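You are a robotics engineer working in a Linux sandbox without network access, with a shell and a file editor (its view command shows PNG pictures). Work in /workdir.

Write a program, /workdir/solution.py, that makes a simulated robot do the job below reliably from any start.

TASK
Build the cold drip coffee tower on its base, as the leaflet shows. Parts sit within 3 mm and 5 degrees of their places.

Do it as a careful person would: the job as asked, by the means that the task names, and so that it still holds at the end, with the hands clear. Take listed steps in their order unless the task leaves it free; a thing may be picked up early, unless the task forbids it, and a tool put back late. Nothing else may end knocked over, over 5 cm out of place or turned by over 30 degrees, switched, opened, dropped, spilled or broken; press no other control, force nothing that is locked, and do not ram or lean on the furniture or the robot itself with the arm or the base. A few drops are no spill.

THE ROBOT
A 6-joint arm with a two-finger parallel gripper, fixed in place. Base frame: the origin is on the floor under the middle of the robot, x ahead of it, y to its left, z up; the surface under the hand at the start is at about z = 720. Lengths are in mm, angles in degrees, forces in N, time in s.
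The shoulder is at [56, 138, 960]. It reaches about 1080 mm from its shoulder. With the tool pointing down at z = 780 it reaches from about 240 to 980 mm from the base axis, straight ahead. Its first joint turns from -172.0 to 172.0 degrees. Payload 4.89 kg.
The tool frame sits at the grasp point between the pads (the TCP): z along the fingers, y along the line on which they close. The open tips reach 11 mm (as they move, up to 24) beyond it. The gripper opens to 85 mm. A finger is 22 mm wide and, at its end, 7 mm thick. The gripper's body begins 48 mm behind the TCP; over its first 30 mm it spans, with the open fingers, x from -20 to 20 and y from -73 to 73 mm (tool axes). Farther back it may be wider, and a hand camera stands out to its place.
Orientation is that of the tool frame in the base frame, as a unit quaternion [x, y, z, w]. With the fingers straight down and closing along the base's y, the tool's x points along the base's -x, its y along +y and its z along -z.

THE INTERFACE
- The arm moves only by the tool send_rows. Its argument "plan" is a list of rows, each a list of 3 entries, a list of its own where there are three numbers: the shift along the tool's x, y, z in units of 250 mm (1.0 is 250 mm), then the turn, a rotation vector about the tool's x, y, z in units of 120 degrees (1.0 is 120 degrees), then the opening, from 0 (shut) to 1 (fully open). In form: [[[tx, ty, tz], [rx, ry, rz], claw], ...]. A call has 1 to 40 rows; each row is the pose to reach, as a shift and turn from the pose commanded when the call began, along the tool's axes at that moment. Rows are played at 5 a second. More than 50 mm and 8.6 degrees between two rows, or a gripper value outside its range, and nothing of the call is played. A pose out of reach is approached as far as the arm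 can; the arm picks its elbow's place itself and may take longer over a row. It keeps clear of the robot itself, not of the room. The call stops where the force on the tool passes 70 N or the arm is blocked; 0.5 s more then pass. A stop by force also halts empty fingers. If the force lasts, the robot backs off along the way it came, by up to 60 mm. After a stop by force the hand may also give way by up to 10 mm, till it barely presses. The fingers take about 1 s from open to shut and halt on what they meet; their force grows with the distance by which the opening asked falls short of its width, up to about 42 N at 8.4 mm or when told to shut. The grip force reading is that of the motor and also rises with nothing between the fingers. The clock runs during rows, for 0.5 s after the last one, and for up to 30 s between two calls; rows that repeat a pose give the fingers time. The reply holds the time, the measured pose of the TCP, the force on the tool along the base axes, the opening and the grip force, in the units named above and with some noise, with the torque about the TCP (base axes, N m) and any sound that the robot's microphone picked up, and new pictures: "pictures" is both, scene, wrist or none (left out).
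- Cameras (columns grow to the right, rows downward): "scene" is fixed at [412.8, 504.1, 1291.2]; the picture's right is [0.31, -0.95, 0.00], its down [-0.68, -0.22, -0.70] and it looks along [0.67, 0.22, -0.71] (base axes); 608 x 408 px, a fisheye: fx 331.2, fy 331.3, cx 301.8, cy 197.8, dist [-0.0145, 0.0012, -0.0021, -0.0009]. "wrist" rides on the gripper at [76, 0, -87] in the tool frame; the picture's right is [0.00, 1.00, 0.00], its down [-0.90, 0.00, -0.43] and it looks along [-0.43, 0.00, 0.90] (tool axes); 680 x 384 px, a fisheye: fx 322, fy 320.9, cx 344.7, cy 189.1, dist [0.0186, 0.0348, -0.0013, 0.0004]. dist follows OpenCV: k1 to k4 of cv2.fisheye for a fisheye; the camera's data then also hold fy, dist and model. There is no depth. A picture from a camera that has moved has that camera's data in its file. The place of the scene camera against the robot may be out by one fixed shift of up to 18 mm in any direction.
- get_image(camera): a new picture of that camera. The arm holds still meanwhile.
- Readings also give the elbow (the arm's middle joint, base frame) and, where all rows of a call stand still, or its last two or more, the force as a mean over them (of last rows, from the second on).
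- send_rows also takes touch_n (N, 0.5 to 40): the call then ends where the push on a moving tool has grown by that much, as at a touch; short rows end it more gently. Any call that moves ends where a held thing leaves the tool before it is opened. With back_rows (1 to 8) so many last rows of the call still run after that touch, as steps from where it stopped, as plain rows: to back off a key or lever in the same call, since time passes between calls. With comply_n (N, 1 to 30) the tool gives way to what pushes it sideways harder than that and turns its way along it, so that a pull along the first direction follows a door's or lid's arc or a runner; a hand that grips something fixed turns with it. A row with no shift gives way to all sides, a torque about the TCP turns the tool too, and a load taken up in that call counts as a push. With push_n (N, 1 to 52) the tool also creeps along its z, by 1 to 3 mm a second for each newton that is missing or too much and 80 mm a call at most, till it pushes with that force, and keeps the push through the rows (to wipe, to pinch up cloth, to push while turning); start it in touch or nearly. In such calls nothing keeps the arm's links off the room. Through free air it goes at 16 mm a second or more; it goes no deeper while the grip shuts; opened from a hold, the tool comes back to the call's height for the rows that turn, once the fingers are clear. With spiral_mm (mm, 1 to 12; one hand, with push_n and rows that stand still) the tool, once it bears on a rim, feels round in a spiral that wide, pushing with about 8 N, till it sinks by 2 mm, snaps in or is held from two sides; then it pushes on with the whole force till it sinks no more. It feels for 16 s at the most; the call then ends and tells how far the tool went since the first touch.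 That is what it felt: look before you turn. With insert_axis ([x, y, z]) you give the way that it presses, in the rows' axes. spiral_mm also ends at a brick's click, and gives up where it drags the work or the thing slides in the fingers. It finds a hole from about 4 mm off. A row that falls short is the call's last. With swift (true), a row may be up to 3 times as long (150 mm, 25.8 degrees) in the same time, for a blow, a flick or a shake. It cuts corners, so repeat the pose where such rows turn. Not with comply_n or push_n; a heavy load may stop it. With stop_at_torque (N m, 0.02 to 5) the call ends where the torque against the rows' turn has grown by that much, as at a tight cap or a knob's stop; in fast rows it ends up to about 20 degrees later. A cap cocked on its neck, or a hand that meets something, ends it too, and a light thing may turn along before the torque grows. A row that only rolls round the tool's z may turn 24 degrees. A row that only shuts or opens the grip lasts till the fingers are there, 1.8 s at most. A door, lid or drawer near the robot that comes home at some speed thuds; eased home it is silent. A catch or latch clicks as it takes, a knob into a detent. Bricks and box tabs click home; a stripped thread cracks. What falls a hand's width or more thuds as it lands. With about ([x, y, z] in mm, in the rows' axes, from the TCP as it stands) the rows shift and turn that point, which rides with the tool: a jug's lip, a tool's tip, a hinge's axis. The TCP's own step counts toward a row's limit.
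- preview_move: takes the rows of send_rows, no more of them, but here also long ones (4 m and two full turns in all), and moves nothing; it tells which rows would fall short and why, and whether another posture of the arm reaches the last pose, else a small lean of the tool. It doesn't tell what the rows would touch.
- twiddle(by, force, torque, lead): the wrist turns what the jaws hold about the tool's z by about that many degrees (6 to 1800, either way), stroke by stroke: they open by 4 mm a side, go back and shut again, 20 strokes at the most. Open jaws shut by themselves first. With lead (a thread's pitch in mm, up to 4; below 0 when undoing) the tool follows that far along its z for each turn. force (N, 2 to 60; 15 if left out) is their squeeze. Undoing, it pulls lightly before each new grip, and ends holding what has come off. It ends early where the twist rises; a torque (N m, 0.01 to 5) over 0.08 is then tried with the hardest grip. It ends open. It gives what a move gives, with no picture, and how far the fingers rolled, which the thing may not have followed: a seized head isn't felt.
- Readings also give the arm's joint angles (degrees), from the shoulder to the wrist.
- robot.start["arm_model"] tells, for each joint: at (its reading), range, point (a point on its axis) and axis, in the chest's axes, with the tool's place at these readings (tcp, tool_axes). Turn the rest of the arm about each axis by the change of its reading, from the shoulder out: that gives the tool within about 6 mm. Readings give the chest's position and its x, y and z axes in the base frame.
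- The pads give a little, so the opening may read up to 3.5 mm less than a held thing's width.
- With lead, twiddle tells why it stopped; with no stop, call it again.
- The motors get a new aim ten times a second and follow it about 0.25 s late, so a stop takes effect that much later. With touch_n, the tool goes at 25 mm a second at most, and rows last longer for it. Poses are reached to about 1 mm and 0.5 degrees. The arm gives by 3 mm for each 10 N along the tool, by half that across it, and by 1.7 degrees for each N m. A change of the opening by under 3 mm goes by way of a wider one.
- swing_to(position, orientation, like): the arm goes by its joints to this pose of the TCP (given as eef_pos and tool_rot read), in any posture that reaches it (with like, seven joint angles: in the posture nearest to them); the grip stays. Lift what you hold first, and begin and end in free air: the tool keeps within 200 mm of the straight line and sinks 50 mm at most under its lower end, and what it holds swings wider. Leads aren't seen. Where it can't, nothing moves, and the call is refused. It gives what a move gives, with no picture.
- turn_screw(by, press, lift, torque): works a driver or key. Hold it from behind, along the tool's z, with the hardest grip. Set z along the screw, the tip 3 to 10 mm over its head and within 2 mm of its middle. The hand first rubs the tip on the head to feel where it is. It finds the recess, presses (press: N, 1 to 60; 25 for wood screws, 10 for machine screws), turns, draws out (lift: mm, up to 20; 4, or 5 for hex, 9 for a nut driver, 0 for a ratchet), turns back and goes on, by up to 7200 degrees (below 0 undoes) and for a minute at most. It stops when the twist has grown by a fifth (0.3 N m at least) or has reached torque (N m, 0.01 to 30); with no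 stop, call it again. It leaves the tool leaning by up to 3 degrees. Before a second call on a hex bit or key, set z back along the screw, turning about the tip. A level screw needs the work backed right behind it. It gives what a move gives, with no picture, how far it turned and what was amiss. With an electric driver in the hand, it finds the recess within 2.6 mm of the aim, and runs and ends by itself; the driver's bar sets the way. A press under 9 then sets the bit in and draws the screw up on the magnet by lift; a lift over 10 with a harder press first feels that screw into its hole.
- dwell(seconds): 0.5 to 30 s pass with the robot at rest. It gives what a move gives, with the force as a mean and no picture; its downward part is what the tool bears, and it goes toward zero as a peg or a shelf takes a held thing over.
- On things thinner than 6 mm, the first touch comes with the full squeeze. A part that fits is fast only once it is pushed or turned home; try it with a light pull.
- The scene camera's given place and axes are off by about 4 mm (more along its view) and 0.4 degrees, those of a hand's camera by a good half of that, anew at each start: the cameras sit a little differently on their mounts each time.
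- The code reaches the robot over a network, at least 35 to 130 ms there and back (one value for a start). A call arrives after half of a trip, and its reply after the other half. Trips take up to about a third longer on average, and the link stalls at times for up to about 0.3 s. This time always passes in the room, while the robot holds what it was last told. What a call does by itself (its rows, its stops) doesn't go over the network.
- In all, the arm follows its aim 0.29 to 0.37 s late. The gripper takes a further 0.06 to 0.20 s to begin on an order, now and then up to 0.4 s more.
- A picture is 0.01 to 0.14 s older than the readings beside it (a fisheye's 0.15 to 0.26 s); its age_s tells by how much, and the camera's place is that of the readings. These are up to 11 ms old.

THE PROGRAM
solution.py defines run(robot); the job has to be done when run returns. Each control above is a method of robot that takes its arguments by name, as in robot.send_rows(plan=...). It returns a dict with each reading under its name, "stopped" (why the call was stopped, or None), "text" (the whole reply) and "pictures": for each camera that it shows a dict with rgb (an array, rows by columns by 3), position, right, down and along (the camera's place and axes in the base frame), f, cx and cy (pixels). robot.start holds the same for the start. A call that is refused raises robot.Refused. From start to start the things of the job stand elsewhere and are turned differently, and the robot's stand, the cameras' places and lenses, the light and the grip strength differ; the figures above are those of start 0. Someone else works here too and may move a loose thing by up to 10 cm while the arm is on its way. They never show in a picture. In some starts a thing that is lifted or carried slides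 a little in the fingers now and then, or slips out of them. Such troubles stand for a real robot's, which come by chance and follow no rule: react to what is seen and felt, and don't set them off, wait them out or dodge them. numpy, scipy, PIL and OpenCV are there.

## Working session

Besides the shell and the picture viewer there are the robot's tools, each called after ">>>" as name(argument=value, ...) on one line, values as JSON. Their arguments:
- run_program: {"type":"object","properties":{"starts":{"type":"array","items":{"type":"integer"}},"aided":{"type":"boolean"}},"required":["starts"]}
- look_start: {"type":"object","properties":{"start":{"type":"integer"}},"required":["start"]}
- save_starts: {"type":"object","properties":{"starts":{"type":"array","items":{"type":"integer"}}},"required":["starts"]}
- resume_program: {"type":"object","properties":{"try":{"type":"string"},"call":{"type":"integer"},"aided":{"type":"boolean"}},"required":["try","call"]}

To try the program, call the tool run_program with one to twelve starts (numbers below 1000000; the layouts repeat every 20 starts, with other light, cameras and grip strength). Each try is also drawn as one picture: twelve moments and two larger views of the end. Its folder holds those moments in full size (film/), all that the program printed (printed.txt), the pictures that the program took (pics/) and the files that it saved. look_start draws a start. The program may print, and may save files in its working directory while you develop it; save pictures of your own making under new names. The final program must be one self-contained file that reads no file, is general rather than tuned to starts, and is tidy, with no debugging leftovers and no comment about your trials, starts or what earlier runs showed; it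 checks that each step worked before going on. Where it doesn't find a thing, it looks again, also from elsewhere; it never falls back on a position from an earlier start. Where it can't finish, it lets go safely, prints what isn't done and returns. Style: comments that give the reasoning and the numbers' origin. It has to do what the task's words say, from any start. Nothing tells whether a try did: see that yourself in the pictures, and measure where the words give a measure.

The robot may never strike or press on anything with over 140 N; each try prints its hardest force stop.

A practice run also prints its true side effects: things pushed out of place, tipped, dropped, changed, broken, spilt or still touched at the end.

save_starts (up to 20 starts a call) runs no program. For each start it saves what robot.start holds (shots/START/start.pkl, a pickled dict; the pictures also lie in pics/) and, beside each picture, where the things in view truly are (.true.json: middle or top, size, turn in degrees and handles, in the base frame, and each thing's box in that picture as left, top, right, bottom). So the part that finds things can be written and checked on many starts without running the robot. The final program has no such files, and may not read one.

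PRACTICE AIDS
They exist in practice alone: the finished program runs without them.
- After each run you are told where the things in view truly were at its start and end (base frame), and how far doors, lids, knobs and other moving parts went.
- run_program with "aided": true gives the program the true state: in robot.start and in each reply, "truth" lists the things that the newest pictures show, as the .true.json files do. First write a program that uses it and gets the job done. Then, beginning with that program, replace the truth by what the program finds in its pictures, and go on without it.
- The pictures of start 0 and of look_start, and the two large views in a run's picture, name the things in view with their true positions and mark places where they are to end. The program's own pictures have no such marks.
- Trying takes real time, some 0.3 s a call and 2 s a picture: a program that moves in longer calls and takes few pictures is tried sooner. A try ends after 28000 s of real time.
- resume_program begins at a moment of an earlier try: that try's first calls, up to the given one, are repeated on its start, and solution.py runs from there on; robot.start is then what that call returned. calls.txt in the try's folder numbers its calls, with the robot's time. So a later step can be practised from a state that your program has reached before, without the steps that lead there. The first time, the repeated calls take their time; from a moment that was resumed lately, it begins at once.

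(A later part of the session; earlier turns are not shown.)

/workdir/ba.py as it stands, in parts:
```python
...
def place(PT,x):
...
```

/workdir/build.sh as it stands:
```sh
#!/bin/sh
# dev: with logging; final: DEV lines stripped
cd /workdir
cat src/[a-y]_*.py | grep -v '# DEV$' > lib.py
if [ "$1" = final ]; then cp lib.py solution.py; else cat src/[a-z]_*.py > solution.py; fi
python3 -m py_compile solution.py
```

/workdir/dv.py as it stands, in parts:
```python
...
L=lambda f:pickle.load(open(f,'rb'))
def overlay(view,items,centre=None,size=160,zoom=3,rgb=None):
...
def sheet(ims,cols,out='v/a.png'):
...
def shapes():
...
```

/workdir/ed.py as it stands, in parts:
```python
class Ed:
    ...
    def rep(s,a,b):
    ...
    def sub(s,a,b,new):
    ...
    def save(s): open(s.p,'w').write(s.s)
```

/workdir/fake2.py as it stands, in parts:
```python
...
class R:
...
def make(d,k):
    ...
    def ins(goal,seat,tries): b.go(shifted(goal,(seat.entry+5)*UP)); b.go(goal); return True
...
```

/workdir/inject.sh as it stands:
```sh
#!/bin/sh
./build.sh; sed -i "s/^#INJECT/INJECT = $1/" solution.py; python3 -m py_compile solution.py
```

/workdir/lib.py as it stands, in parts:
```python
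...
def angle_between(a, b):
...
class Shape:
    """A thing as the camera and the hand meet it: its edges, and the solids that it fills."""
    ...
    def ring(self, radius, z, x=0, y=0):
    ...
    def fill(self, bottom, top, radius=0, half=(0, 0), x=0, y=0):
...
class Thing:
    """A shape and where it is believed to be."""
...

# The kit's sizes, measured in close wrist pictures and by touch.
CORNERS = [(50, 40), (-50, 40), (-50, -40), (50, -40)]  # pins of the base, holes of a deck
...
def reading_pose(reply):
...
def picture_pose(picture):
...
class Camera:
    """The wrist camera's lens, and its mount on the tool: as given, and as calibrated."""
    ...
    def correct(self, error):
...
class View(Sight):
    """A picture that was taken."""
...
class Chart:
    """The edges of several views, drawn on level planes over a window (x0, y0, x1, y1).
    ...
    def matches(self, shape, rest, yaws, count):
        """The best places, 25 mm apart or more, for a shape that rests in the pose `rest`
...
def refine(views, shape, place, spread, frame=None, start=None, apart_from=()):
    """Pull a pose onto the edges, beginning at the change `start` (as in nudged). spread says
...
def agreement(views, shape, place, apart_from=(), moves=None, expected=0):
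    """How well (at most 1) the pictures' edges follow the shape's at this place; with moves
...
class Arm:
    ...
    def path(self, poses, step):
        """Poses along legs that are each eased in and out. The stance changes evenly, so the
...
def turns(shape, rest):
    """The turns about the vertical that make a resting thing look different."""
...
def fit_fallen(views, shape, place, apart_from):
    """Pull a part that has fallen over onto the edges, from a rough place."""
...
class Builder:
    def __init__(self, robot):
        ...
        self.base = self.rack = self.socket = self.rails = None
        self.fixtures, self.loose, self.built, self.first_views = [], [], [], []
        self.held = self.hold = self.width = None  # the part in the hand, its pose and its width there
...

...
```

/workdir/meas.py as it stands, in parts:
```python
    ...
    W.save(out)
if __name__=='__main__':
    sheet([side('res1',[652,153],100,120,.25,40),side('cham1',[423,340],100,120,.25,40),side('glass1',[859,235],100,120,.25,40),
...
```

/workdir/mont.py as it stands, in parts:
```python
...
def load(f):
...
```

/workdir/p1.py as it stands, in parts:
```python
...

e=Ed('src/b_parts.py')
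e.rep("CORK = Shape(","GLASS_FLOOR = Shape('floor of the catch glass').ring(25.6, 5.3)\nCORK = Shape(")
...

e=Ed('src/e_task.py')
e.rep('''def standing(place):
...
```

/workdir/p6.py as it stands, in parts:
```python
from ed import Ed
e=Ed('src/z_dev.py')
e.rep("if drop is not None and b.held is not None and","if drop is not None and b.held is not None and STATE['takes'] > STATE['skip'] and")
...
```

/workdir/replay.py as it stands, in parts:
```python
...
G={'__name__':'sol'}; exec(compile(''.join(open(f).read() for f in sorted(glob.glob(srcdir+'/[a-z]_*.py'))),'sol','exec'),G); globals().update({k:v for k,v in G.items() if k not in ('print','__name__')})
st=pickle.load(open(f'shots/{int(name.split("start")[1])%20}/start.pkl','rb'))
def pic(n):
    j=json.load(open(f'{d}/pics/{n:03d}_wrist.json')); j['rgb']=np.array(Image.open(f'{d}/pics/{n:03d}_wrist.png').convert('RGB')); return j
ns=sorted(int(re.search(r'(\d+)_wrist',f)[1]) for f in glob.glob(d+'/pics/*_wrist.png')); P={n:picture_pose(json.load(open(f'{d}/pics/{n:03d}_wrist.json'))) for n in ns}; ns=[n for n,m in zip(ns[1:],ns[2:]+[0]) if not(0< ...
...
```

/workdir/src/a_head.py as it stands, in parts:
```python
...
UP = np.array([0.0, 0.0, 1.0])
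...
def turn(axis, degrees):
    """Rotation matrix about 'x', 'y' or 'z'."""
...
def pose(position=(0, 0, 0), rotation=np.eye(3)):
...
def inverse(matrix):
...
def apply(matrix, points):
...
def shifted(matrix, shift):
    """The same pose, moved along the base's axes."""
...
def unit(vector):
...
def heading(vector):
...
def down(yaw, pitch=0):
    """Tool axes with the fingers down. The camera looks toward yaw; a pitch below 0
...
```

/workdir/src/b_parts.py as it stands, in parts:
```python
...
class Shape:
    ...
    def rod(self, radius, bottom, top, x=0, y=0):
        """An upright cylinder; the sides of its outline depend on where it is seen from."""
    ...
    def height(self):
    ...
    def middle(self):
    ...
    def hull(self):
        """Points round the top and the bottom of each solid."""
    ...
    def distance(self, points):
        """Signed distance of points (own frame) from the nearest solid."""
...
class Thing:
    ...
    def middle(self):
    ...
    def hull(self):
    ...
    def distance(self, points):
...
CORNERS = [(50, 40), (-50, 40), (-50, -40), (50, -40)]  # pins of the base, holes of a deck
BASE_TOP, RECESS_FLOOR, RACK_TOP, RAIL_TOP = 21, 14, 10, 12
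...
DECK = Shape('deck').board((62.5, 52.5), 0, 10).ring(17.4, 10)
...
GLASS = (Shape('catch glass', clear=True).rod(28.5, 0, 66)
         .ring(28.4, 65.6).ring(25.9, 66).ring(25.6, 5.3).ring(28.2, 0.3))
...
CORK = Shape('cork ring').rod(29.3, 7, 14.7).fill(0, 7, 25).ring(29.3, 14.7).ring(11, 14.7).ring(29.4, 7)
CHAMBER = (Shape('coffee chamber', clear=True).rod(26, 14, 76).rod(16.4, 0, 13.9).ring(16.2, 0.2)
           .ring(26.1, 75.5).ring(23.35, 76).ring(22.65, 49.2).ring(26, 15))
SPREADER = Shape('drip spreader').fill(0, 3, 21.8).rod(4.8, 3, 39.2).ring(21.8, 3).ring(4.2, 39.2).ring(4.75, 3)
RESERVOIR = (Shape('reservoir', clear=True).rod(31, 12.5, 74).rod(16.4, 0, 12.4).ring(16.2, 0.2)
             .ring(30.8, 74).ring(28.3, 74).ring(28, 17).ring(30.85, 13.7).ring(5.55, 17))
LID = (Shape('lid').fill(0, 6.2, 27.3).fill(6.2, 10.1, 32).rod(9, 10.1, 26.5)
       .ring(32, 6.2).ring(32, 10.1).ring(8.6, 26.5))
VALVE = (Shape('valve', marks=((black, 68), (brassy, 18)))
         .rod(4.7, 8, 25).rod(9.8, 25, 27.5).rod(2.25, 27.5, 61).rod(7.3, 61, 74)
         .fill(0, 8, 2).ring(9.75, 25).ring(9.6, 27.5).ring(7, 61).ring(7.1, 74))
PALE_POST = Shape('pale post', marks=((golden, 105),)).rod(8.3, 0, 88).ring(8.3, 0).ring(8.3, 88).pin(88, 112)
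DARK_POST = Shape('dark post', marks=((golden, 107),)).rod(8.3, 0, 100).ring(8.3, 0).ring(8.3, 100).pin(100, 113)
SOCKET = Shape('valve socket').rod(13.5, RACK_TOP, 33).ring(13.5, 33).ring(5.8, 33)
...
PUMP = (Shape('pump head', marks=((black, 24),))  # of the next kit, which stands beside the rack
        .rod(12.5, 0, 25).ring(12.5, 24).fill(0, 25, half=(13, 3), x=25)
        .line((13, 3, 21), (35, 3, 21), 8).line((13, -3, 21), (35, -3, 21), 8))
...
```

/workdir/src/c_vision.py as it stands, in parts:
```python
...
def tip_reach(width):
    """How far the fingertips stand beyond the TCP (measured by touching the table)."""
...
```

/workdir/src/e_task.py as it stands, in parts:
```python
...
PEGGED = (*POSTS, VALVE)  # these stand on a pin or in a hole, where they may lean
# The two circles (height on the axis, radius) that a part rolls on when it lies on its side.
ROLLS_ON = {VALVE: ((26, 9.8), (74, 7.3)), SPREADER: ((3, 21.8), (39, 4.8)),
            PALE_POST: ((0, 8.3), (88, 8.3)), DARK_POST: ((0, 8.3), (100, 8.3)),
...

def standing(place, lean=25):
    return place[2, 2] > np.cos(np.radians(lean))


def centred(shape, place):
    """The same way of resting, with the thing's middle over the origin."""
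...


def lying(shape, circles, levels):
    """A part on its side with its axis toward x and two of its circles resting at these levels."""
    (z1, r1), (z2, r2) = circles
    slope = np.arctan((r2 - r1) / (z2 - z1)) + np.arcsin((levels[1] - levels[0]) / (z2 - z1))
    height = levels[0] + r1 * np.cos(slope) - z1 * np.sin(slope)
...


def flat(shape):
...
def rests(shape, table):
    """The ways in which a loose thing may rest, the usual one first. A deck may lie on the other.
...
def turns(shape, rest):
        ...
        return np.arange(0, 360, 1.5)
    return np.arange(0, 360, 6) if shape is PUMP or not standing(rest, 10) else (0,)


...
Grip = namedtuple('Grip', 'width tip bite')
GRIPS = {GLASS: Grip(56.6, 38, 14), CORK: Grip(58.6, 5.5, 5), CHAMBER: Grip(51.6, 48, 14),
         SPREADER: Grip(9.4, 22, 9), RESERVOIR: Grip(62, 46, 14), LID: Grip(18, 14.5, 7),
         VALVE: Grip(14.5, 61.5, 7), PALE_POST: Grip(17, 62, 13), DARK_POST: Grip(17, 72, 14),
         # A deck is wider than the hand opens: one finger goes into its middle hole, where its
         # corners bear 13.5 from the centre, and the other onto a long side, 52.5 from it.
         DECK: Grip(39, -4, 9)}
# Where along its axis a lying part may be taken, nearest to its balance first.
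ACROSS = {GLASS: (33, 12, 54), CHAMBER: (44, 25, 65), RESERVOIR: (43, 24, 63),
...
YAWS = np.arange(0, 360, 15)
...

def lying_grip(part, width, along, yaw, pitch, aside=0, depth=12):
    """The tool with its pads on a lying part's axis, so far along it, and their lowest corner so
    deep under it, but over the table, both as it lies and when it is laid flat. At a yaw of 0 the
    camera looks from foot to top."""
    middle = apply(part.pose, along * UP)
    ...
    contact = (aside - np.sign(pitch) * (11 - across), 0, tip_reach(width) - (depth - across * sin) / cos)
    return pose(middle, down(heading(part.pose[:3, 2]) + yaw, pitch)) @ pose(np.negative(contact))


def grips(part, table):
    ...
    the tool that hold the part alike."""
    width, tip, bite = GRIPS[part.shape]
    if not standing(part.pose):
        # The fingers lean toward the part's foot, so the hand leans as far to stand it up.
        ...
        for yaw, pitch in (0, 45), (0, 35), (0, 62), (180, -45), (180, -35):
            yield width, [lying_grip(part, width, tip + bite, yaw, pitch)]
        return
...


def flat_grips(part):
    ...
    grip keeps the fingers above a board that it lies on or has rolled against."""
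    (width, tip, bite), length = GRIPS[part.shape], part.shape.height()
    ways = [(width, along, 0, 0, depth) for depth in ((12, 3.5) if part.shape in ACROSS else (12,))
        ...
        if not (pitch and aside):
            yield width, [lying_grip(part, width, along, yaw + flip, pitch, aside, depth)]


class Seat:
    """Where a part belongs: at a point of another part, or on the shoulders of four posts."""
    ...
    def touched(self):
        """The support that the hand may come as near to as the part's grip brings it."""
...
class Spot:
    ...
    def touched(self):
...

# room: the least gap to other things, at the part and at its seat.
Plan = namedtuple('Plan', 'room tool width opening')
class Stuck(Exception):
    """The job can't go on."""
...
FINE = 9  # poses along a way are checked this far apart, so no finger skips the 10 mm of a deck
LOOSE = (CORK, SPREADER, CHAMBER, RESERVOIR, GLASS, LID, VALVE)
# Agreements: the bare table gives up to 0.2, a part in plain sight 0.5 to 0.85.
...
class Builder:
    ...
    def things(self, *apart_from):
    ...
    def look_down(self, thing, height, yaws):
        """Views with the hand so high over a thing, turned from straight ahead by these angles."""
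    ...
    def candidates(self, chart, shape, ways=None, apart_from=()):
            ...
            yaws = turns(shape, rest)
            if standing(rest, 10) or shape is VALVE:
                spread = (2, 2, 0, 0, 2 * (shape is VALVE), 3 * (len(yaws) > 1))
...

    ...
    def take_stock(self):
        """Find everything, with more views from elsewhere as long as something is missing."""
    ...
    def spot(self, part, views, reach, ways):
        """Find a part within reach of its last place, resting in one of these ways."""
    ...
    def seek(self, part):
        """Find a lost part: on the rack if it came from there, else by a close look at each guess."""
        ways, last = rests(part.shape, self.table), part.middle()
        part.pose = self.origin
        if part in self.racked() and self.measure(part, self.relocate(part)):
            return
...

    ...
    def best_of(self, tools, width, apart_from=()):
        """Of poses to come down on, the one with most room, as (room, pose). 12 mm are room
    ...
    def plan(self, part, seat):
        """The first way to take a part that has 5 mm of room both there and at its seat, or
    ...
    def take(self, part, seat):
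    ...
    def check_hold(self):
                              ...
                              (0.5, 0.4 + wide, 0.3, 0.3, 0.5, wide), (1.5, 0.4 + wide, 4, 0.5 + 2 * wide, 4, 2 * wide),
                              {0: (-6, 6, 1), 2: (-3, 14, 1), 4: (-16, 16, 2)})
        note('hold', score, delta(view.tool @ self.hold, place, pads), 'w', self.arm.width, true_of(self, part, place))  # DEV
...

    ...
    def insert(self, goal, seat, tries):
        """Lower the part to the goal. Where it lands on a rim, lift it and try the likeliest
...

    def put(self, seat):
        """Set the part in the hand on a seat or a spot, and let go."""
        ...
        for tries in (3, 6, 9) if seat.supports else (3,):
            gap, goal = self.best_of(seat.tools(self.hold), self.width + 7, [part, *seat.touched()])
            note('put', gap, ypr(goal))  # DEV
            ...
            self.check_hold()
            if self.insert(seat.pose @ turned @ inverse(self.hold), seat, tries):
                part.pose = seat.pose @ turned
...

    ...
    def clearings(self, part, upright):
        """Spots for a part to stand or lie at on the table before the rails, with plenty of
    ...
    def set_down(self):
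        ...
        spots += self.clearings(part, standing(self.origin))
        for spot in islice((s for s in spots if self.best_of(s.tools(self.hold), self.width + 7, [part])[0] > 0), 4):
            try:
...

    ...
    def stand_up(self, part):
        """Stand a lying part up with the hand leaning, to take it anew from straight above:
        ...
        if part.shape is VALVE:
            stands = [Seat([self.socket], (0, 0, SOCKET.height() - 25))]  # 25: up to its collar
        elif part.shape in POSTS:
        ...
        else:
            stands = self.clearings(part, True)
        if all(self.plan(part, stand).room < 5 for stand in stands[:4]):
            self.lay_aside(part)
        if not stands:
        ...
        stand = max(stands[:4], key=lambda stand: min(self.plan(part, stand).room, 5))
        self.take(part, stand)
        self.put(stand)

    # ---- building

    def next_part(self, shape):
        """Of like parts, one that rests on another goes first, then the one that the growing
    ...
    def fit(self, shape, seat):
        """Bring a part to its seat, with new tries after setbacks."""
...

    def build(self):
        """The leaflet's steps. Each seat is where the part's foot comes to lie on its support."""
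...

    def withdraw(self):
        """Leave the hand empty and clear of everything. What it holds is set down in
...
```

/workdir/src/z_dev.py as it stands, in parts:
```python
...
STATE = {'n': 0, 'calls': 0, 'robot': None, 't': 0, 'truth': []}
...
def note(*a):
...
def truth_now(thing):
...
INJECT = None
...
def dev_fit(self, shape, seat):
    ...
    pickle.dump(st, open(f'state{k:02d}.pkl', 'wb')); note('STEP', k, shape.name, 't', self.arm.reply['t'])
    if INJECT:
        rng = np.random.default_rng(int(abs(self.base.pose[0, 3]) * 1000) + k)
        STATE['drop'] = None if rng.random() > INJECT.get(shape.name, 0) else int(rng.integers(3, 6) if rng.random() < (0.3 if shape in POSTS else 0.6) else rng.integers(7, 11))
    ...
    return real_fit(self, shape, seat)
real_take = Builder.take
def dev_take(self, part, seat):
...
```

```bash
cd /workdir && grep -n "^def apart" -A4 src/a_head.py; python3 - <<'E'
from ed import Ed
e=Ed('src/e_task.py')
e.sub("# The two circles (height on the axis, radius) that a part rolls on","def standing(",'''DISCS = (CORK, LID)  # these are too flat to lie on their sides, but may land on their tops
# The two circles (height on the axis, radius) that a part rests on when it has fallen over.
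LIES_ON = {VALVE: ((26, 9.8), (74, 7.3)), SPREADER: ((3, 21.8), (39, 4.8)),
           PALE_POST: ((0, 8.3), (88, 8.3)), DARK_POST: ((0, 8.3), (100, 8.3)),
           GLASS: ((0, 28.5), (66, 28.5)), CHAMBER: ((14, 26), (76, 26)), RESERVOIR: ((13, 31), (74, 31)),
           CORK: ((14.7, 29.3), (14.7, 11)), LID: ((26.5, 9), (26.5, 0))}
# These are top-heavy on a spout or a knob, and may come to lean on that and their shoulder.
LEANS_ON = {CHAMBER: [((0, 16.4), (14, 26))], RESERVOIR: [((0, 16.4), (12.5, 31))], LID: [((10.1, 32), (26.5, 9))]}


''')
e.rep('ROLLS_ON','LIES_ON')
e.rep('''def centred(shape, place):''','''def plumb(place):
    """Whether a thing is upright or upside down."""
    return abs(place[2, 2]) > np.cos(np.radians(10))


def centred(shape, place):''')
e.rep('''    """A part on its side with its axis toward x and two of its circles resting at these levels."""''','''    """A part fallen over toward x, with two of its circles resting at these levels."""''')
e.rep("slope = np.arctan((r2 - r1) / (z2 - z1)) + np.arcsin((levels[1] - levels[0]) / (z2 - z1))","slope = np.arctan2(r2 - r1, z2 - z1) + np.arcsin((levels[1] - levels[0]) / np.hypot(r2 - r1, z2 - z1))")
e.rep("if shape is PUMP or not standing(rest, 10) else (0,)","if shape is PUMP or not plumb(rest) else (0,)")
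e.rep("if standing(rest, 10) or shape is VALVE:","if plumb(rest) or shape is VALVE:")
e.rep("# Where along its axis a lying part may be taken","LYING_GRIPS = GRIPS | {LID: Grip(64, 6.2, 2)}  # by its brim, since its knob is underneath\n# Where along its axis a lying part may be taken")
e.rep('''def lying_grip(part, width, along, yaw, pitch, aside=0, depth=12):
    """The tool with its pads on a lying part's axis, so far along it, and their lowest corner so
    deep under it, but over the table, both as it lies and when it is laid flat. At a yaw of 0 the
    camera looks from foot to top."""''','''def lying_tools(part, width, along, yaw, pitch, aside=0, depth=12):
    """Poses of the tool with its pads on a lying part's axis, so far along it, and their lowest
    corner so deep under it, but over the table, both as it lies and when it is laid flat. At a yaw
    of 0 the camera looks from foot to top; what lies on its top is alike from all sides."""''')
e.rep('''    return pose(middle, down(heading(part.pose[:3, 2]) + yaw, pitch)) @ pose(np.negative(contact))''','''    sides = YAWS if plumb(part.pose) else [heading(part.pose[:3, 2])]
    return [pose(middle, down(side + yaw, pitch)) @ pose(np.negative(contact)) for side in sides]''')
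e.rep("[lying_grip(part, width, tip + bite, yaw, pitch)]","lying_tools(part, width, tip + bite, yaw, pitch)")
e.rep("[lying_grip(part, width, along, yaw + flip, pitch, aside, depth)]","lying_tools(part, width, along, yaw + flip, pitch, aside, depth)")
e.rep('''    width, tip, bite = GRIPS[part.shape]
    if not standing(part.pose):''','''    width, tip, bite = (GRIPS if standing(part.pose) else LYING_GRIPS)[part.shape]
    if not standing(part.pose):''')
e.rep("(width, tip, bite), length = GRIPS[part.shape], part.shape.height()","(width, tip, bite), length = LYING_GRIPS[part.shape], part.shape.height()")
e.rep('''# room: the least gap to other things''','''class Brink(Spot):
    """So near the table, the hand can't turn a disc right over. It sets it on its edge, leaning
    65 degrees, and it falls onto its foot; the lid's knob would pull it back only from 74 on."""

    def __init__(self, shape, place):
        super().__init__(shape, place)
        lean = pose(rotation=turn('y', 65))
        self.lean = shifted(lean, -apply(lean, shape.hull())[:, 2].min() * UP)

    def tools(self, hold):
        onward = pose(rotation=turn('z', heading(hold[2])))  # the edge that the fingers point to goes down
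        return super().tools(hold @ onward @ inverse(self.lean))


# room: the least gap to other things''')
e.rep('''        """Find a lost part: on the rack if it came from there, else by a close look at each guess."""
        ways, last = rests(part.shape, self.table), part.middle()
        part.pose = self.origin
''','''        """Find a lost part: on the rack if it came from there or was going there, else by a close
        look at each guess."""
        ways, last = rests(part.shape, self.table), part.middle()
        part.pose = self.socket.pose @ pose(IN_SOCKET) if part.shape is VALVE else self.origin
''')
e.rep("{0: (-6, 6, 1), 2: (-3, 14, 1), 4: (-16, 16, 2)}","{0: (-6, 6, 1), 2: (-6, 14, 1), 4: (-16, 16, 2)}")
e.rep('''    def put(self, seat):''','''    def landing(self, tool):
        """The pose, raised till the fingertips clear the table: a part may slide up between
        them, and is then let go from there."""
        tips = apply(tool, [(x, 0, tip_reach(self.width)) for x in (-11, 11)])
        return shifted(tool, max(self.table - tips[:, 2].min(), 0) * UP)

    def best_goal(self, seat):
        """Of the poses that bring the part in the hand to a seat, the best one, as (room, pose)."""
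        return self.best_of(map(self.landing, seat.tools(self.hold)), self.width + 7, [self.held, *seat.touched()])

    def put(self, seat):''')
e.rep("gap, goal = self.best_of(seat.tools(self.hold), self.width + 7, [part, *seat.touched()])","gap, goal = self.best_goal(seat)")
e.rep("if self.insert(seat.pose @ turned @ inverse(self.hold), seat, tries):","if self.insert(self.landing(seat.pose @ turned @ inverse(self.hold)), seat, tries):")
e.rep("if self.best_of(s.tools(self.hold), self.width + 7, [part])[0] > 0), 4)","if self.best_goal(s)[0] > 0), 4)")
e.rep("stands = [Seat([self.socket], (0, 0, SOCKET.height() - 25))]  # 25: up to its collar","stands = [Seat([self.socket], IN_SOCKET)]")
e.rep('''        else:
            stands = self.clearings(part, True)
''','''        elif part.shape in DISCS:
            stands = [Brink(part.shape, spot.pose) for spot in self.clearings(part, True)]
        else:
            stands = self.clearings(part, True)
''')
e.rep('''        self.take(part, stand)
        self.put(stand)
''','''        self.take(part, stand)
        self.put(stand)
        if part.shape in DISCS:
            self.seek(part)
''')
e.rep("LOOSE = (CORK,","IN_SOCKET = (0, 0, SOCKET.height() - 25)  # the valve goes in up to its collar\nLOOSE = (CORK,")
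e.sub("    def build(self):","    def withdraw(self):",'''    def middle_of(self, support, height):
        """A seat on a support's axis. The joints' play of 1 mm each must not add up, so it is
        drawn halfway toward the base's axis, by 0.4 mm at the most."""
        off = support.pose[:3, :3].T @ ((self.base.pose - support.pose)[:3, 3] * (1, 1, 0))
        return Seat([support], height * UP + unit(off) * min(np.linalg.norm(off) / 2, 0.4))

    def build(self):
        """The leaflet's steps. Each seat is where the part's foot comes to lie on its support."""
        self.take_stock()
        glass = self.fit(GLASS, self.middle_of(self.base, RECESS_FLOOR))
        self.fit(CORK, self.middle_of(glass, 66 - 6.7))  # its plug goes into the glass
        pale = [self.fit(PALE_POST, Seat([self.base], (*corner, BASE_TOP))) for corner in CORNERS]
        deck = self.fit(DECK, Seat(pale, (0, 0, 88)))
        chamber = self.fit(CHAMBER, self.middle_of(deck, 10 - 14))  # its spout goes through the deck
        self.fit(SPREADER, self.middle_of(chamber, 49))  # on the coffee
        dark = [self.fit(DARK_POST, Seat([post], (0, 0, 88 + 10))) for post in pale]  # on the deck
        deck = self.fit(DECK, Seat(dark, (0, 0, 100)))
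        reservoir = self.fit(RESERVOIR, self.middle_of(deck, 10 - 12))
        self.fit(VALVE, self.middle_of(reservoir, 17 - 25))  # its collar on the reservoir's floor
        self.fit(LID, self.middle_of(reservoir, 74 - 6))

''')
e.save()
E
./build.sh; sleep 100; cat o0.txt o1.txt; tail -20 rep/024_start183/log.txt | cut -c1-200;  tail -8 rep/024_start168/log.txt | cut -c1-200
```

```text
69:def apart(a, b):
70-    """Distance between two poses, seen from above."""
71-    return np.linalg.norm(a[:2, 3] - b[:2, 3])
72-
73-
valve: it does not go in; trying again
Stopped: there is no room to set the valve down. Not fitted: valve, lid.
catch glass: it does not go in; trying again
Stopped: there is no room to set the catch glass down. Not fitted: catch glass, cork ring, pale post, pale post, pale post, pale post, lower deck, coffee chamber, drip spreader, dark post, dark post, dark post, dark post, upper deck, reservoir, valve, lid.
[526 v116] OFF 363.34
[526 v117]   follow valve k-0.00 m0.13 [ 4.7  0.2  5.  -0.3  5.9 -0. ] kept [ 0.4  0.1 -0.2 -0.4  0.4  0. ]
[526 v117] hold 0.13 [ 4.7  0.2  5.  -0.3  5.9 -0. ] w 13.00 
[526 v117] INSERT seat [350.9 269.9 731.1] tool [294.4 312.2 760.2] False
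[528 v117] put 50.37 [97.3 27.1]
[528 v117] OFF 319.05
[528 v118]   follow valve k0.10 m0.19 [ 2.8 -0.3  8.3  0.  16.8  0. ] kept [-0.3 -0.1 -0.1  0.1 -0.4  0. ]
[528 v118] hold 0.19 [ 2.8 -0.3  8.3  0.  16.8  0. ] w 13.00 
[528 v118] INSERT seat [326.3 255.8 731.1] tool [316.3 325.6 760.2] False
[530 v118] put 51.53 [-37.7  27.1]
[537 v118] OFF 519.51
[537 v119]   follow valve k0.12 m0.16 [ 0.8 -0.1 17.5 -0.3 -8.4  0. ] kept [ 0.4 -0.  -0.2  0.1  0.6 -0. ]
[537 v119] hold 0.12 [ 0.4 -0.  -0.2  0.1  0.6 -0. ] w 13.00 
[537 v119] INSERT seat [292.3 315.  731.1] tool [348.8 272.8 760.2] False
[539 v119] put 49.42 [52.3 27.1]
[541 v119] OFF 447.71
[541 v120]   follow valve k0.04 m0.17 [-6.2  0.  -1.9 -0.5 -3.3  0. ] kept [ 0.2 -0.   0.1 -0.1  0.3  0. ]
[541 v120] hold 0.17 [-6.2  0.  -1.9 -0.5 -3.3  0. ] w 13.00 
[541 v120] INSERT seat [299.  263.2 731.1] tool [341.3 319.7 760.2] False
[555 v120] END cpu 70.03
[128 v29] hold 0.70 [ 0.4  1.2 -0.  -0.4  0.2  0. ] w 55.10 
[128 v29] INSERT seat [531.4 214.1 720. ] tool [532.  213.1 777.4] False
[130 v29] PRINT Stopped: there is no room to set the catch glass down. Not fitted: catch glass, cork ring, pale post, pale post, pale post, pale post, lower deck, coffee chamber, drip spreader, dark p
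[130 v29] put 35.48 [15.  -0.2]
[132 v29] OFF 148.07
[132 v30] hold 0.62 [ 0.   0.1 -0.1  0.   0.   0. ] w 55.10 
[132 v30] INSERT seat [531.4 214.1 720. ] tool [532.  213.  777.4] False
[146 v30] END cpu 41.93
```

```bash
cd /workdir && cat > t65.py <<'E'
from lib import *
from dv import *
import json
def unaided(name,k):
    d='runs/'+name; s=L(f'rep/{name}/state{k:02d}.pkl'); st=L(f'shots/{int(name.split("start")[1])%20}/start.pkl')
    given=inverse(reading_pose(st))@picture_pose(st['pictures']['wrist']); S=shapes()
    def rep(n,w=85):
        j=json.load(open(f'{d}/pics/{n:03d}_wrist.json')); j['rgb']=np.array(Image.open(f'{d}/pics/{n:03d}_wrist.png').convert('RGB')); t=picture_pose(j)@inverse(given)
        return dict(eef_pos=t[:3,3],tool_rot=Rotation.from_matrix(t[:3,:3]).as_quat(),width=w,pictures={'wrist':j})
    cam=Camera(rep(0)); cam.correct(s['error'])
    return (lambda n,w=85: View(cam,rep(n,w),[Thing(S[a],p) for a,p in s['fixtures']+s['built']])),s
if __name__=='__main__':
    V,s=unaided('024_start183',16); views=[V(n) for n in (577,580,583)]
    ch=Chart(views,(750,-10,830,70),1,90); best=None
    for r in rests(LID,s['table']):
        for p in ch.matches(LID,r,turns(LID,r),1):
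            p=refine(views,LID,p,(2,2,0,0,0,0)) if plumb(p) else fit_fallen(views,LID,p,())
            print(round(angle_between(p[:3,2],UP)),p[:3,3],agreement(views,LID,p))
            if p[2,2]<-.99: best=p
    views+=[V(589),V(591,34)]
    print(s['table']); best=refine(views,LID,best,(2,2,1,1,1,0)); print(best)
    for z in (0,1,2,6.2):
        sc=[agreement(views,Shape('x').ring(r,z).fill(0,0.1,1),best) for r in np.arange(18,34,.25)]
        print(z,[(float(r),round(float(a),2)) for r,a,b,c in zip(np.arange(18.25,34,.25),sc[1:],sc,sc[2:]) if a>b and a>c and a>.3])
    sheet([overlay(v,[(LID,best,()),(Shape('x').ring(27.3,0).ring(21.5,0).fill(0,.1,1),best,())],size=140,zoom=4) for v in views],3)
E
python3 t65.py
```

```text
Traceback (most recent call last):
  File "/workdir/t65.py", line 13, in <module>
    V,s=unaided('024_start183',16); views=[V(n) for n in (577,580,583)]
        ~~~~~~~^^^^^^^^^^^^^^^^^^^
  File "/workdir/t65.py", line 5, in unaided
    d='runs/'+name; s=L(f'rep/{name}/state{k:02d}.pkl'); st=L(f'shots/{int(name.split("start")[1])%20}/start.pkl')
                      ~^^^^^^^^^^^^^^^^^^^^^^^^^^^^^^^^
  File "/workdir/dv.py", line 5, in <lambda>
    L=lambda f:pickle.load(open(f,'rb'))
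                           ~~~~^^^^^^^^
FileNotFoundError: [Errno 2] No such file or directory: 'rep/024_start183/state16.pkl'
```

View /workdir/v/a.png

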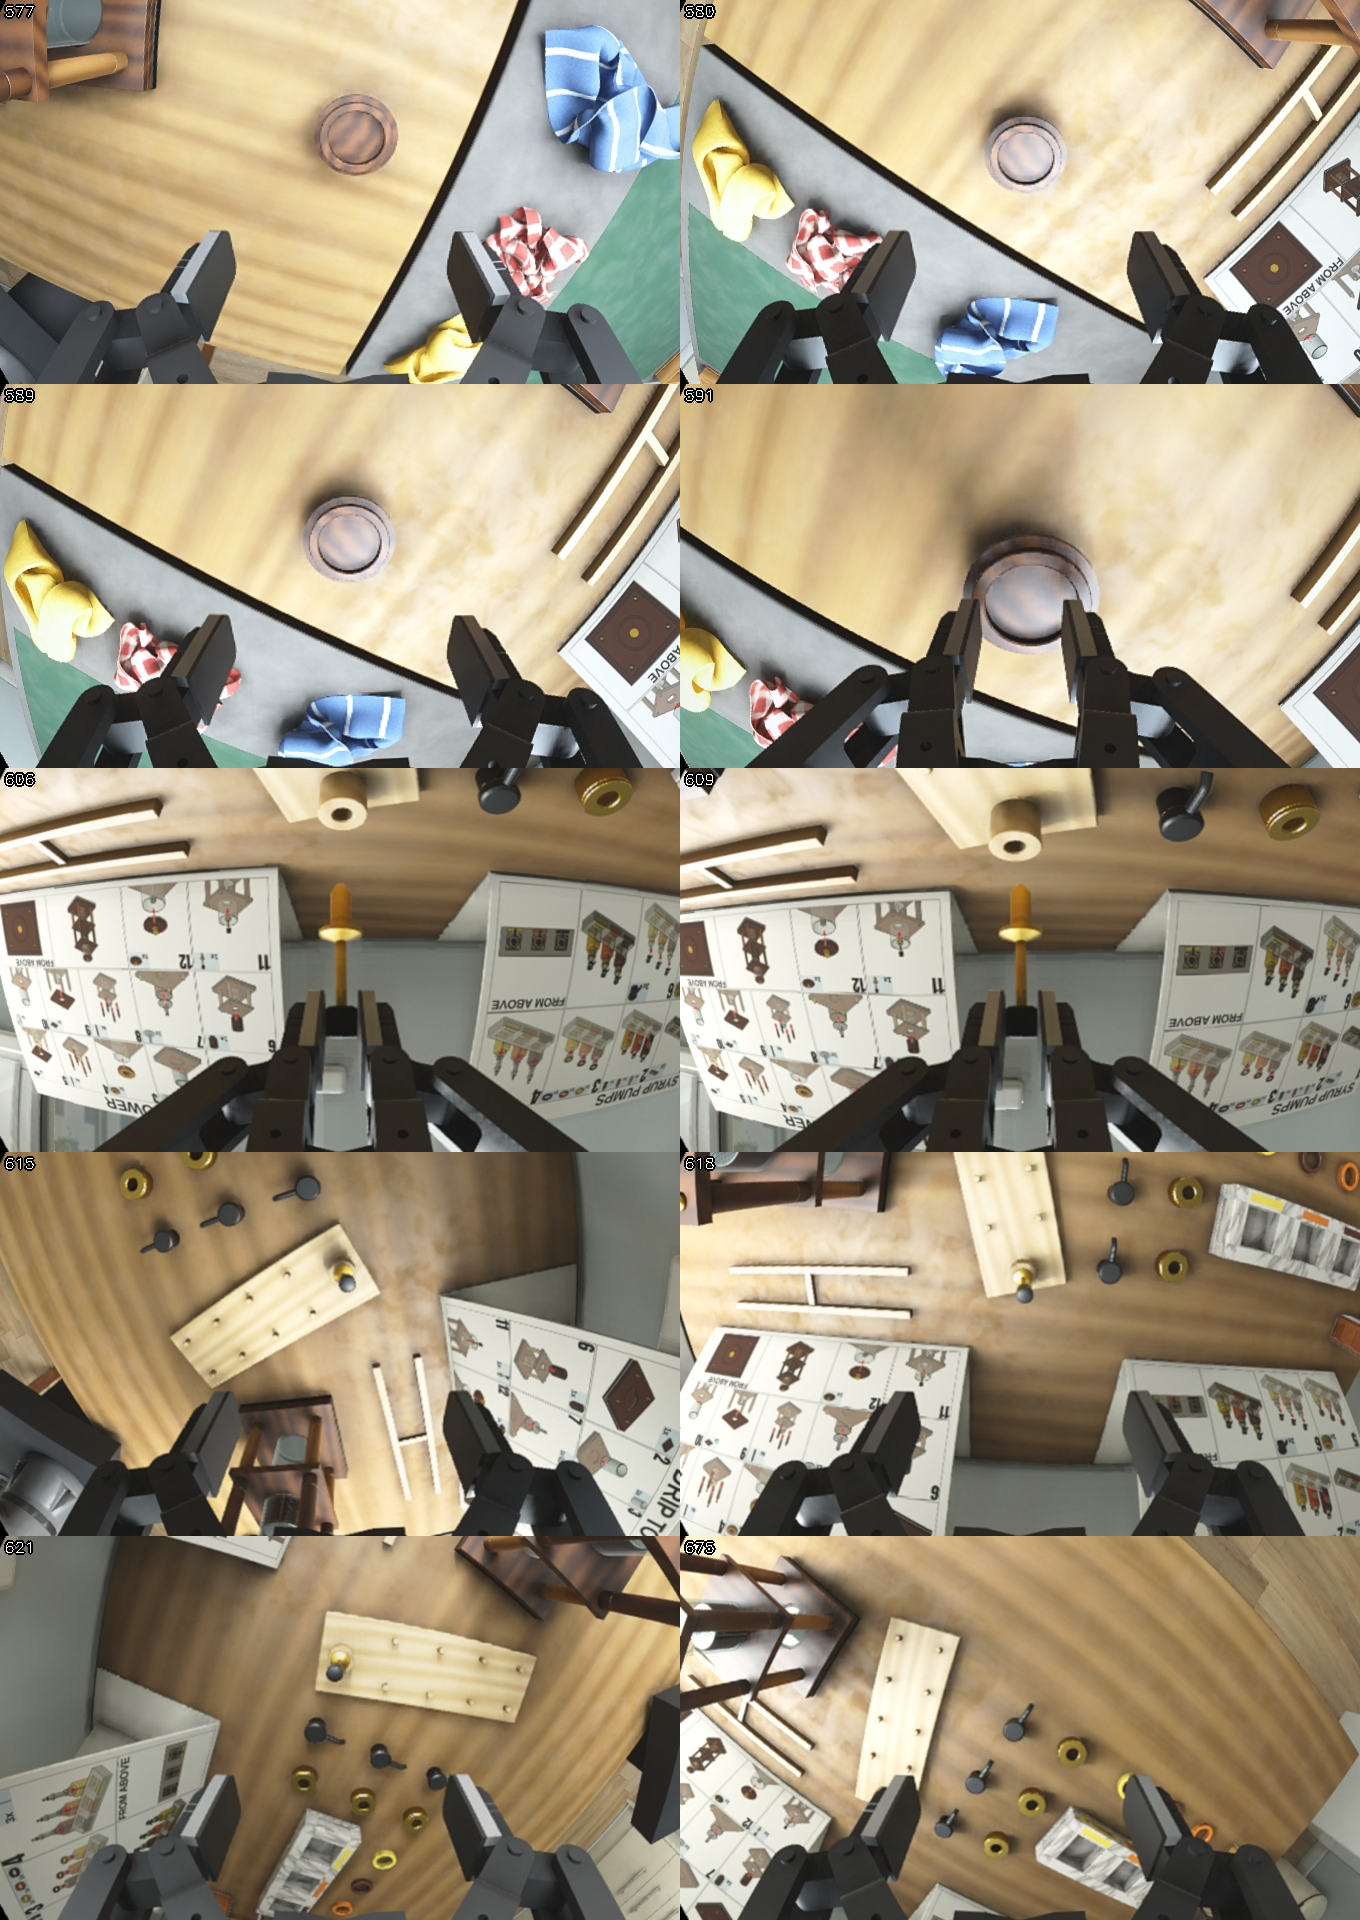

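```bash
cd /workdir && rm -f v/a.png; sed -i "s/024_start183',16/024_start183',15/" t65.py && python3 t65.py
```

```text
0 [787.17  34.35 720.  ] 0.49681435741579444
180 [797.74  35.76 746.5 ] 0.7036454202411181
145 [799.04  30.36 746.54] 0.5990015264099439
720.0
[[ -1.     0.    -0.01 797.7 ]
 [ -0.     1.     0.01  35.6 ]
 [  0.01   0.01  -1.   748.54]
 [  0.     0.     0.     1.  ]]
0 [(21.25, 0.74), (22.0, 0.74), (26.25, 0.64), (28.25, 0.58), (31.5, 0.39)]
1 [(20.25, 0.68), (22.0, 0.76), (26.5, 0.66), (28.5, 0.56), (31.5, 0.47)]
2 [(20.0, 0.74), (22.0, 0.75), (26.5, 0.65), (28.5, 0.54), (31.75, 0.54)]
6.2 [(20.0, 0.7), (25.5, 0.63), (27.75, 0.57), (32.25, 0.77)]
```

View /workdir/v/a.png

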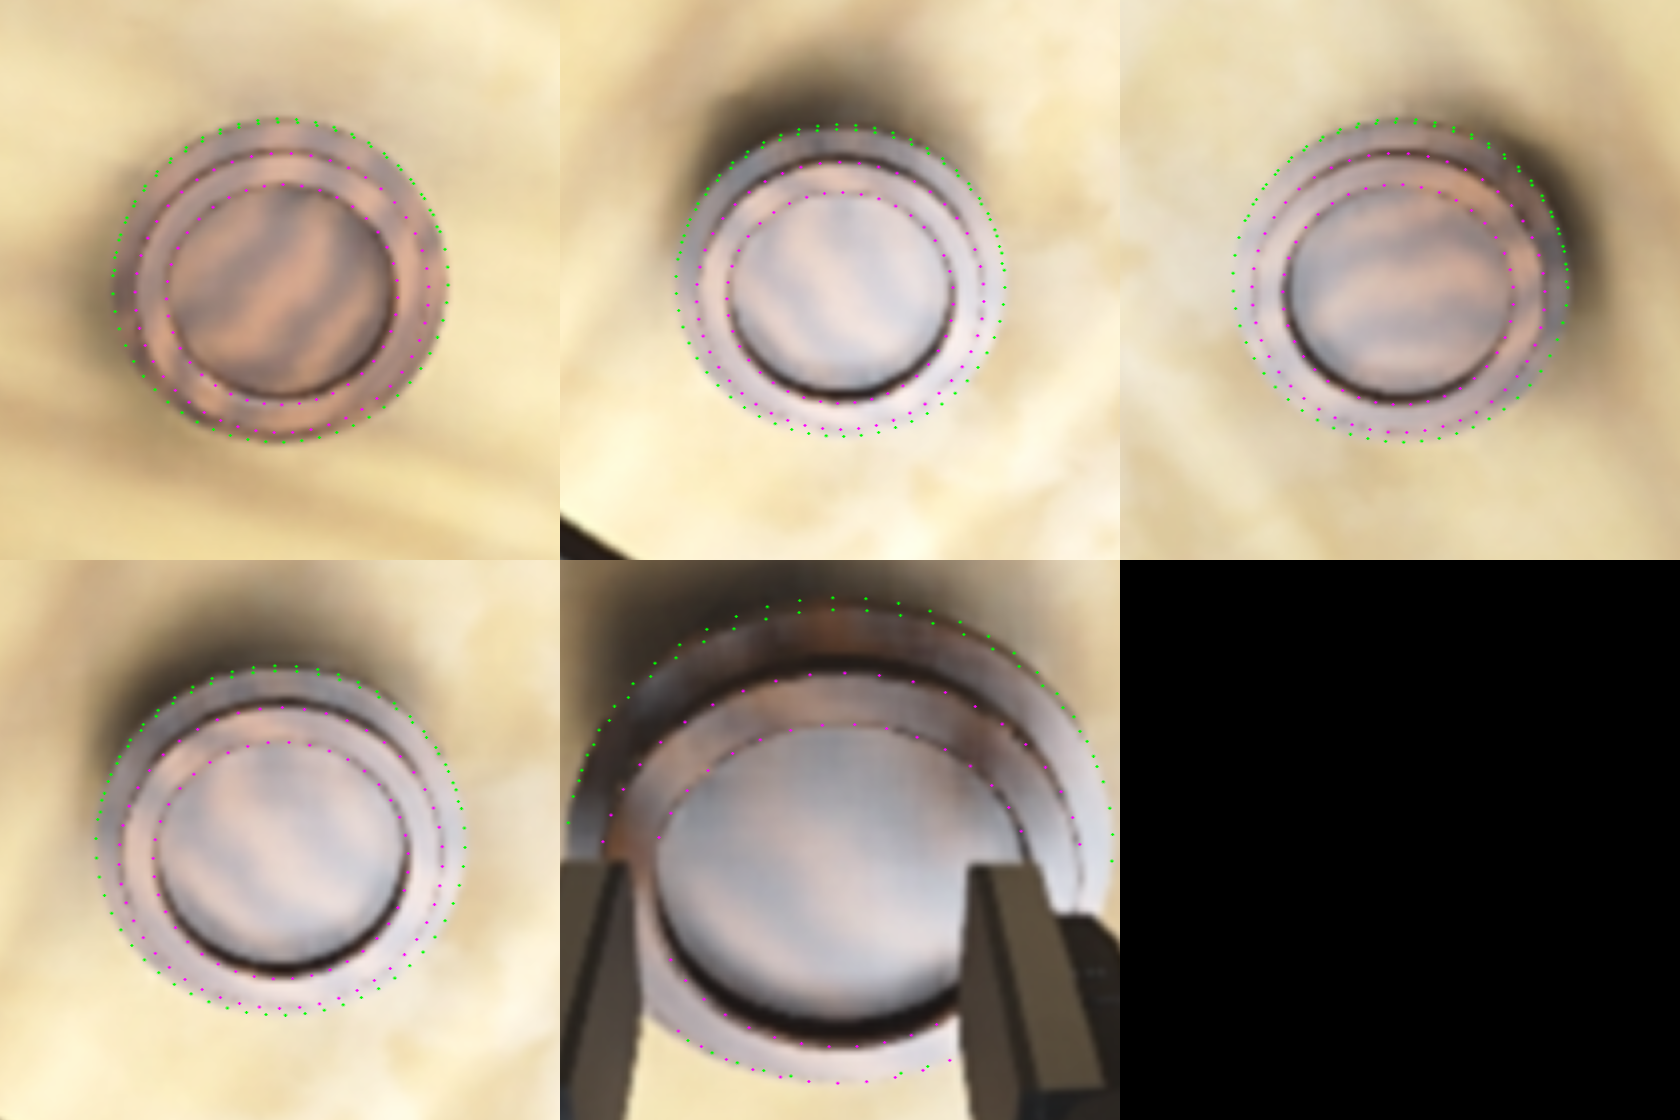

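```bash
cd /workdir && python3 - <<'E'
from ed import Ed
e=Ed('src/b_parts.py')
e.rep('''.rod(9, 10.1, 26.5)
       .ring(32, 6.2)''','''.rod(9, 10.1, 26.5).fill(26.5, 28.5, 6)
       .ring(21.5, 0).ring(32, 6.2)''').save()
e=Ed('src/e_task.py'); e.rep("LID: ((26.5, 9), (26.5, 0))","LID: ((28.5, 6), (28.5, 0))").save()
e=Ed('src/z_dev.py')
e.rep("    if INJECT:\n        rng","    if INJECT and INJECT.get('stop', 99) < k: raise Stuck('drill over')\n    if INJECT and INJECT.get('flip') and shape in DISCS: dev_flip(self, shape)\n    if INJECT and INJECT.get('flip') == 2 and shape is CORK:\n        dev_flip(self, LID)\n        try: self.stand_up(self.next_part(LID))\n        except Setback as e: print('lid drill', e)\n    if INJECT:\n        rng")
e.rep("real_take = Builder.take",'''def dev_flip(self, shape):
    part = self.next_part(shape); self.spot(part, self.look_down(part, 130, (90, -90)), 120, rests(shape, self.table)[:1])
    w, z = (64, 8.2) if shape is LID else (58.6, 10.8)
    fake = Shape('fake'); fake.solids = shape.solids.copy(); fake.solids[:, 5:] = 2 * z - shape.solids[:, :4:-1]
    GRIPS[fake] = LYING_GRIPS[fake] = Grip(w, z - 2, 2); LIES_ON[fake] = ((2 * z, 20), (2 * z, 0))
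    part.shape, part.pose = fake, part.pose @ pose(2 * z * UP, turn('y', 180))
    self.find_again = self.measure = lambda *a, **k: True; self.check_hold = self.look
    try:
        stands = [Brink(fake, s.pose) for s in self.clearings(part, True)][::-1]
        stand = max(stands, key=lambda s: min(self.plan(part, s).room, 5))
        self.take(part, stand); self.put(stand)
    except Setback as e: print('no flip', e)
    del self.find_again, self.measure, self.check_hold
    part.shape = shape; STATE['seen'] = []; self.seek(part); note('FLIPPED', shape.name, angle_between(part.pose[:3, 2], UP), truth_now(part))
real_take = Builder.take''').save()
E
./build.sh; cat > t66.py <<'E'
from fake2 import *
rng=np.random.default_rng(int(sys.argv[1])); dirs=sorted(glob.glob('runs/01[3-9]_*')+glob.glob('runs/02[02]_*'))
for i in range(int(sys.argv[2])):
    d=dirs[rng.integers(len(dirs))]; k=int(rng.choice([1,16]))
    if not os.path.exists(f'{d}/state{k:02d}.pkl'): continue
    b=make(d,k); part=b.next_part(ORDER[k]); home=part.pose[:3,3]*(1,1,0); b.seek=lambda p:None
    ways=[w for w in rests(part.shape,b.table) if not standing(w)]
    for _ in range(500):
        p=pose(home+np.r_[rng.normal(0,45,2),0],turn('z',rng.uniform(0,360)))@ways[rng.integers(len(ways))]
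        gap=min(t.distance(apply(p,part.shape.hull())).min() for t in b.things(part))
        if gap>0: break
    part.pose=p; t0=time.time(); res='ok'; ins=b.insert
    def i2(goal,seat,tries):
        P=goal@b.hold; b.out.append(f'-> hand {angle_between(goal[:3,2],-UP):.0f} y {goal[2,1]:.2f} part {angle_between(P[:3,2],UP):.0f} low {apply(P,part.shape.hull())[:,2].min()-b.table:.1f}'); return ins(goal,seat,tries)
    b.insert=i2
    try: b.stand_up(part)
    except Stuck as e: res='FAIL '+str(e)
    print(d[5:],k,part.shape.name,'tilt %.0f gap %.0f r %.0f'%(angle_between(p[:3,2],UP),gap,np.linalg.norm((p[:3,3]-b.arm.shoulder)[:2])),b.out,res,'t%.0f'%(time.time()-t0),flush=True)
E
export OMP_NUM_THREADS=1; python3 t66.py 0 24 > o0.txt 2>&1 & python3 t66.py 1 24 > o1.txt 2>&1; wait; cat o0.txt o1.txt
```

```text
020_start96 16 lid tilt 180 gap 43 r 793 ['p-45 gap13', '-> hand 70 y -0.00 part 65 low 0.4'] ok t3
020_start102 16 lid tilt 145 gap 138 r 613 ['p45 gap27', '-> hand 35 y 0.00 part 65 low 0.0'] ok t1
018_start88 16 lid tilt 145 gap 200 r 384 ['p45 gap39', '-> hand 35 y 0.00 part 65 low 0.0'] ok t0
013_start62 16 lid tilt 145 gap 160 r 512 ['p45 gap41', '-> hand 35 y 0.00 part 65 low 0.0'] ok t0
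013_start65 1 cork ring tilt 180 gap 29 r 580 ['p-45 gap7', '-> hand 70 y 0.00 part 65 low 0.0'] ok t3
013_start60 16 lid tilt 180 gap 53 r 522 ['p-45 gap13', '-> hand 70 y -0.00 part 65 low 0.0'] ok t4
022_start119 1 cork ring tilt 180 gap 125 r 506 ['p-45 gap7', '-> hand 70 y 0.00 part 65 low 0.1'] ok t3
019_start83 16 lid tilt 180 gap 131 r 754 ['p-45 gap13', '-> hand 70 y 0.00 part 65 low 0.3'] ok t3
016_start81 1 cork ring tilt 180 gap 42 r 598 ['p-45 gap7', '-> hand 70 y 0.00 part 65 low 0.2'] ok t3
019_start83 16 lid tilt 145 gap 85 r 806 ['p0 gap40', '-> hand 35 y -0.00 part 180 low 0.0', 'p-45 gap13', '-> hand 70 y 0.00 part 65 low 0.8'] ok t3
016_start79 1 cork ring tilt 180 gap 23 r 569 ['p-45 gap7', '-> hand 70 y 0.00 part 65 low 0.0'] ok t3
020_start98 1 cork ring tilt 180 gap 74 r 552 ['p-45 gap7', '-> hand 70 y -0.00 part 65 low 0.0'] ok t3
020_start103 1 cork ring tilt 180 gap 7 r 698 ['p0 gap6', '-> hand 0 y 0.00 part 180 low 0.0', 'p-45 gap7', '-> hand 70 y 0.00 part 65 low 0.0'] ok t7
013_start63 16 lid tilt 145 gap 135 r 682 ['p45 gap41', '-> hand 35 y -0.00 part 65 low 0.0'] ok t0
022_start123 1 cork ring tilt 180 gap 27 r 822 ['p-45 gap7', '-> hand 70 y -0.00 part 65 low 0.0'] ok t3
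020_start99 16 lid tilt 145 gap 84 r 846 ['p0 gap40', '-> hand 35 y -0.00 part 180 low 0.0', 'p-45 gap13', '-> hand 70 y 0.00 part 65 low 0.1'] ok t3
013_start66 16 lid tilt 145 gap 43 r 820 ['p0 gap40', '-> hand 35 y 0.00 part 180 low 0.0', 'p-45 gap13', '-> hand 70 y -0.00 part 65 low 0.8'] ok t3
014_start72 1 cork ring tilt 180 gap 29 r 688 ['p-45 gap7', '-> hand 70 y -0.00 part 65 low 0.7'] ok t3
018_start91 16 lid tilt 180 gap 62 r 880 ['p-45 gap13', '-> hand 70 y -0.00 part 65 low 0.9'] ok t3
017_start87 1 cork ring tilt 180 gap 67 r 703 ['p-45 gap7', '-> hand 70 y 0.00 part 65 low 0.8'] ok t3
022_start116 1 cork ring tilt 180 gap 151 r 823 ['p-45 gap7', '-> hand 70 y 0.00 part 65 low 0.0'] ok t3
013_start67 16 lid tilt 180 gap 172 r 568 ['p-45 gap13', '-> hand 70 y -0.00 part 65 low 0.0'] ok t2
019_start92 16 lid tilt 145 gap 196 r 790 ['p35 gap13', '-> hand 45 y -0.00 part 65 low 0.0'] ok t1
016_start81 1 cork ring tilt 180 gap 72 r 628 ['p-45 gap7', '-> hand 70 y 0.00 part 65 low 0.4'] ok t3
020_start102 16 lid tilt 145 gap 192 r 559 ['p45 gap41', '-> hand 35 y 0.00 part 65 low 0.0'] ok t0
013_start67 1 cork ring tilt 180 gap 23 r 762 ['p-45 gap7', '-> hand 70 y 0.00 part 65 low 0.1'] ok t3
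020_start99 1 cork ring tilt 180 gap 76 r 484 ['p-45 gap7', '-> hand 70 y -0.00 part 65 low 0.5'] ok t2
013_start67 16 lid tilt 145 gap 245 r 388 ['p0 gap40', '-> hand 35 y -0.00 part 180 low 0.0', 'p-45 gap13', '-> hand 70 y 0.00 part 65 low 0.0'] ok t2
014_start70 1 cork ring tilt 180 gap 75 r 536 ['p-45 gap6', '-> hand 70 y 0.00 part 65 low 0.0'] ok t3
022_start119 1 cork ring tilt 180 gap 87 r 588 ['p-45 gap7', '-> hand 70 y -0.00 part 65 low 0.8'] ok t3
017_start83 1 cork ring tilt 180 gap 10 r 744 ['p-45 gap7', '-> hand 70 y 0.00 part 65 low 0.0'] ok t4
013_start63 16 lid tilt 180 gap 112 r 687 ['p-45 gap13', '-> hand 70 y 0.00 part 65 low 0.5'] ok t3
022_start119 16 lid tilt 145 gap 55 r 748 ['p45 gap24', '-> hand 35 y 0.00 part 65 low 0.0'] ok t0
014_start72 16 lid tilt 145 gap 96 r 750 ['p45 gap14', '-> hand 35 y 0.00 part 65 low 0.0'] ok t1
020_start103 16 lid tilt 145 gap 112 r 664 ['p45 gap41', '-> hand 35 y 0.00 part 65 low 0.0'] ok t0
018_start94 1 cork ring tilt 180 gap 30 r 521 ['p-45 gap7', '-> hand 70 y 0.00 part 65 low 0.0'] ok t2
019_start89 16 lid tilt 145 gap 123 r 811 ['p0 gap40', '-> hand 35 y 0.00 part 180 low 0.0', 'p-45 gap13', '-> hand 70 y 0.00 part 65 low 0.1'] ok t2
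013_start62 1 cork ring tilt 180 gap 83 r 422 ['p-45 gap7', '-> hand 70 y -0.00 part 65 low 0.7'] ok t2
020_start99 1 cork ring tilt 180 gap 117 r 536 ['p-45 gap7', '-> hand 70 y -0.00 part 65 low 0.6'] ok t3
```

```bash
cd /workdir && ./inject.sh "{'flip':2,'stop':1}"
```

```text
(no output)
```

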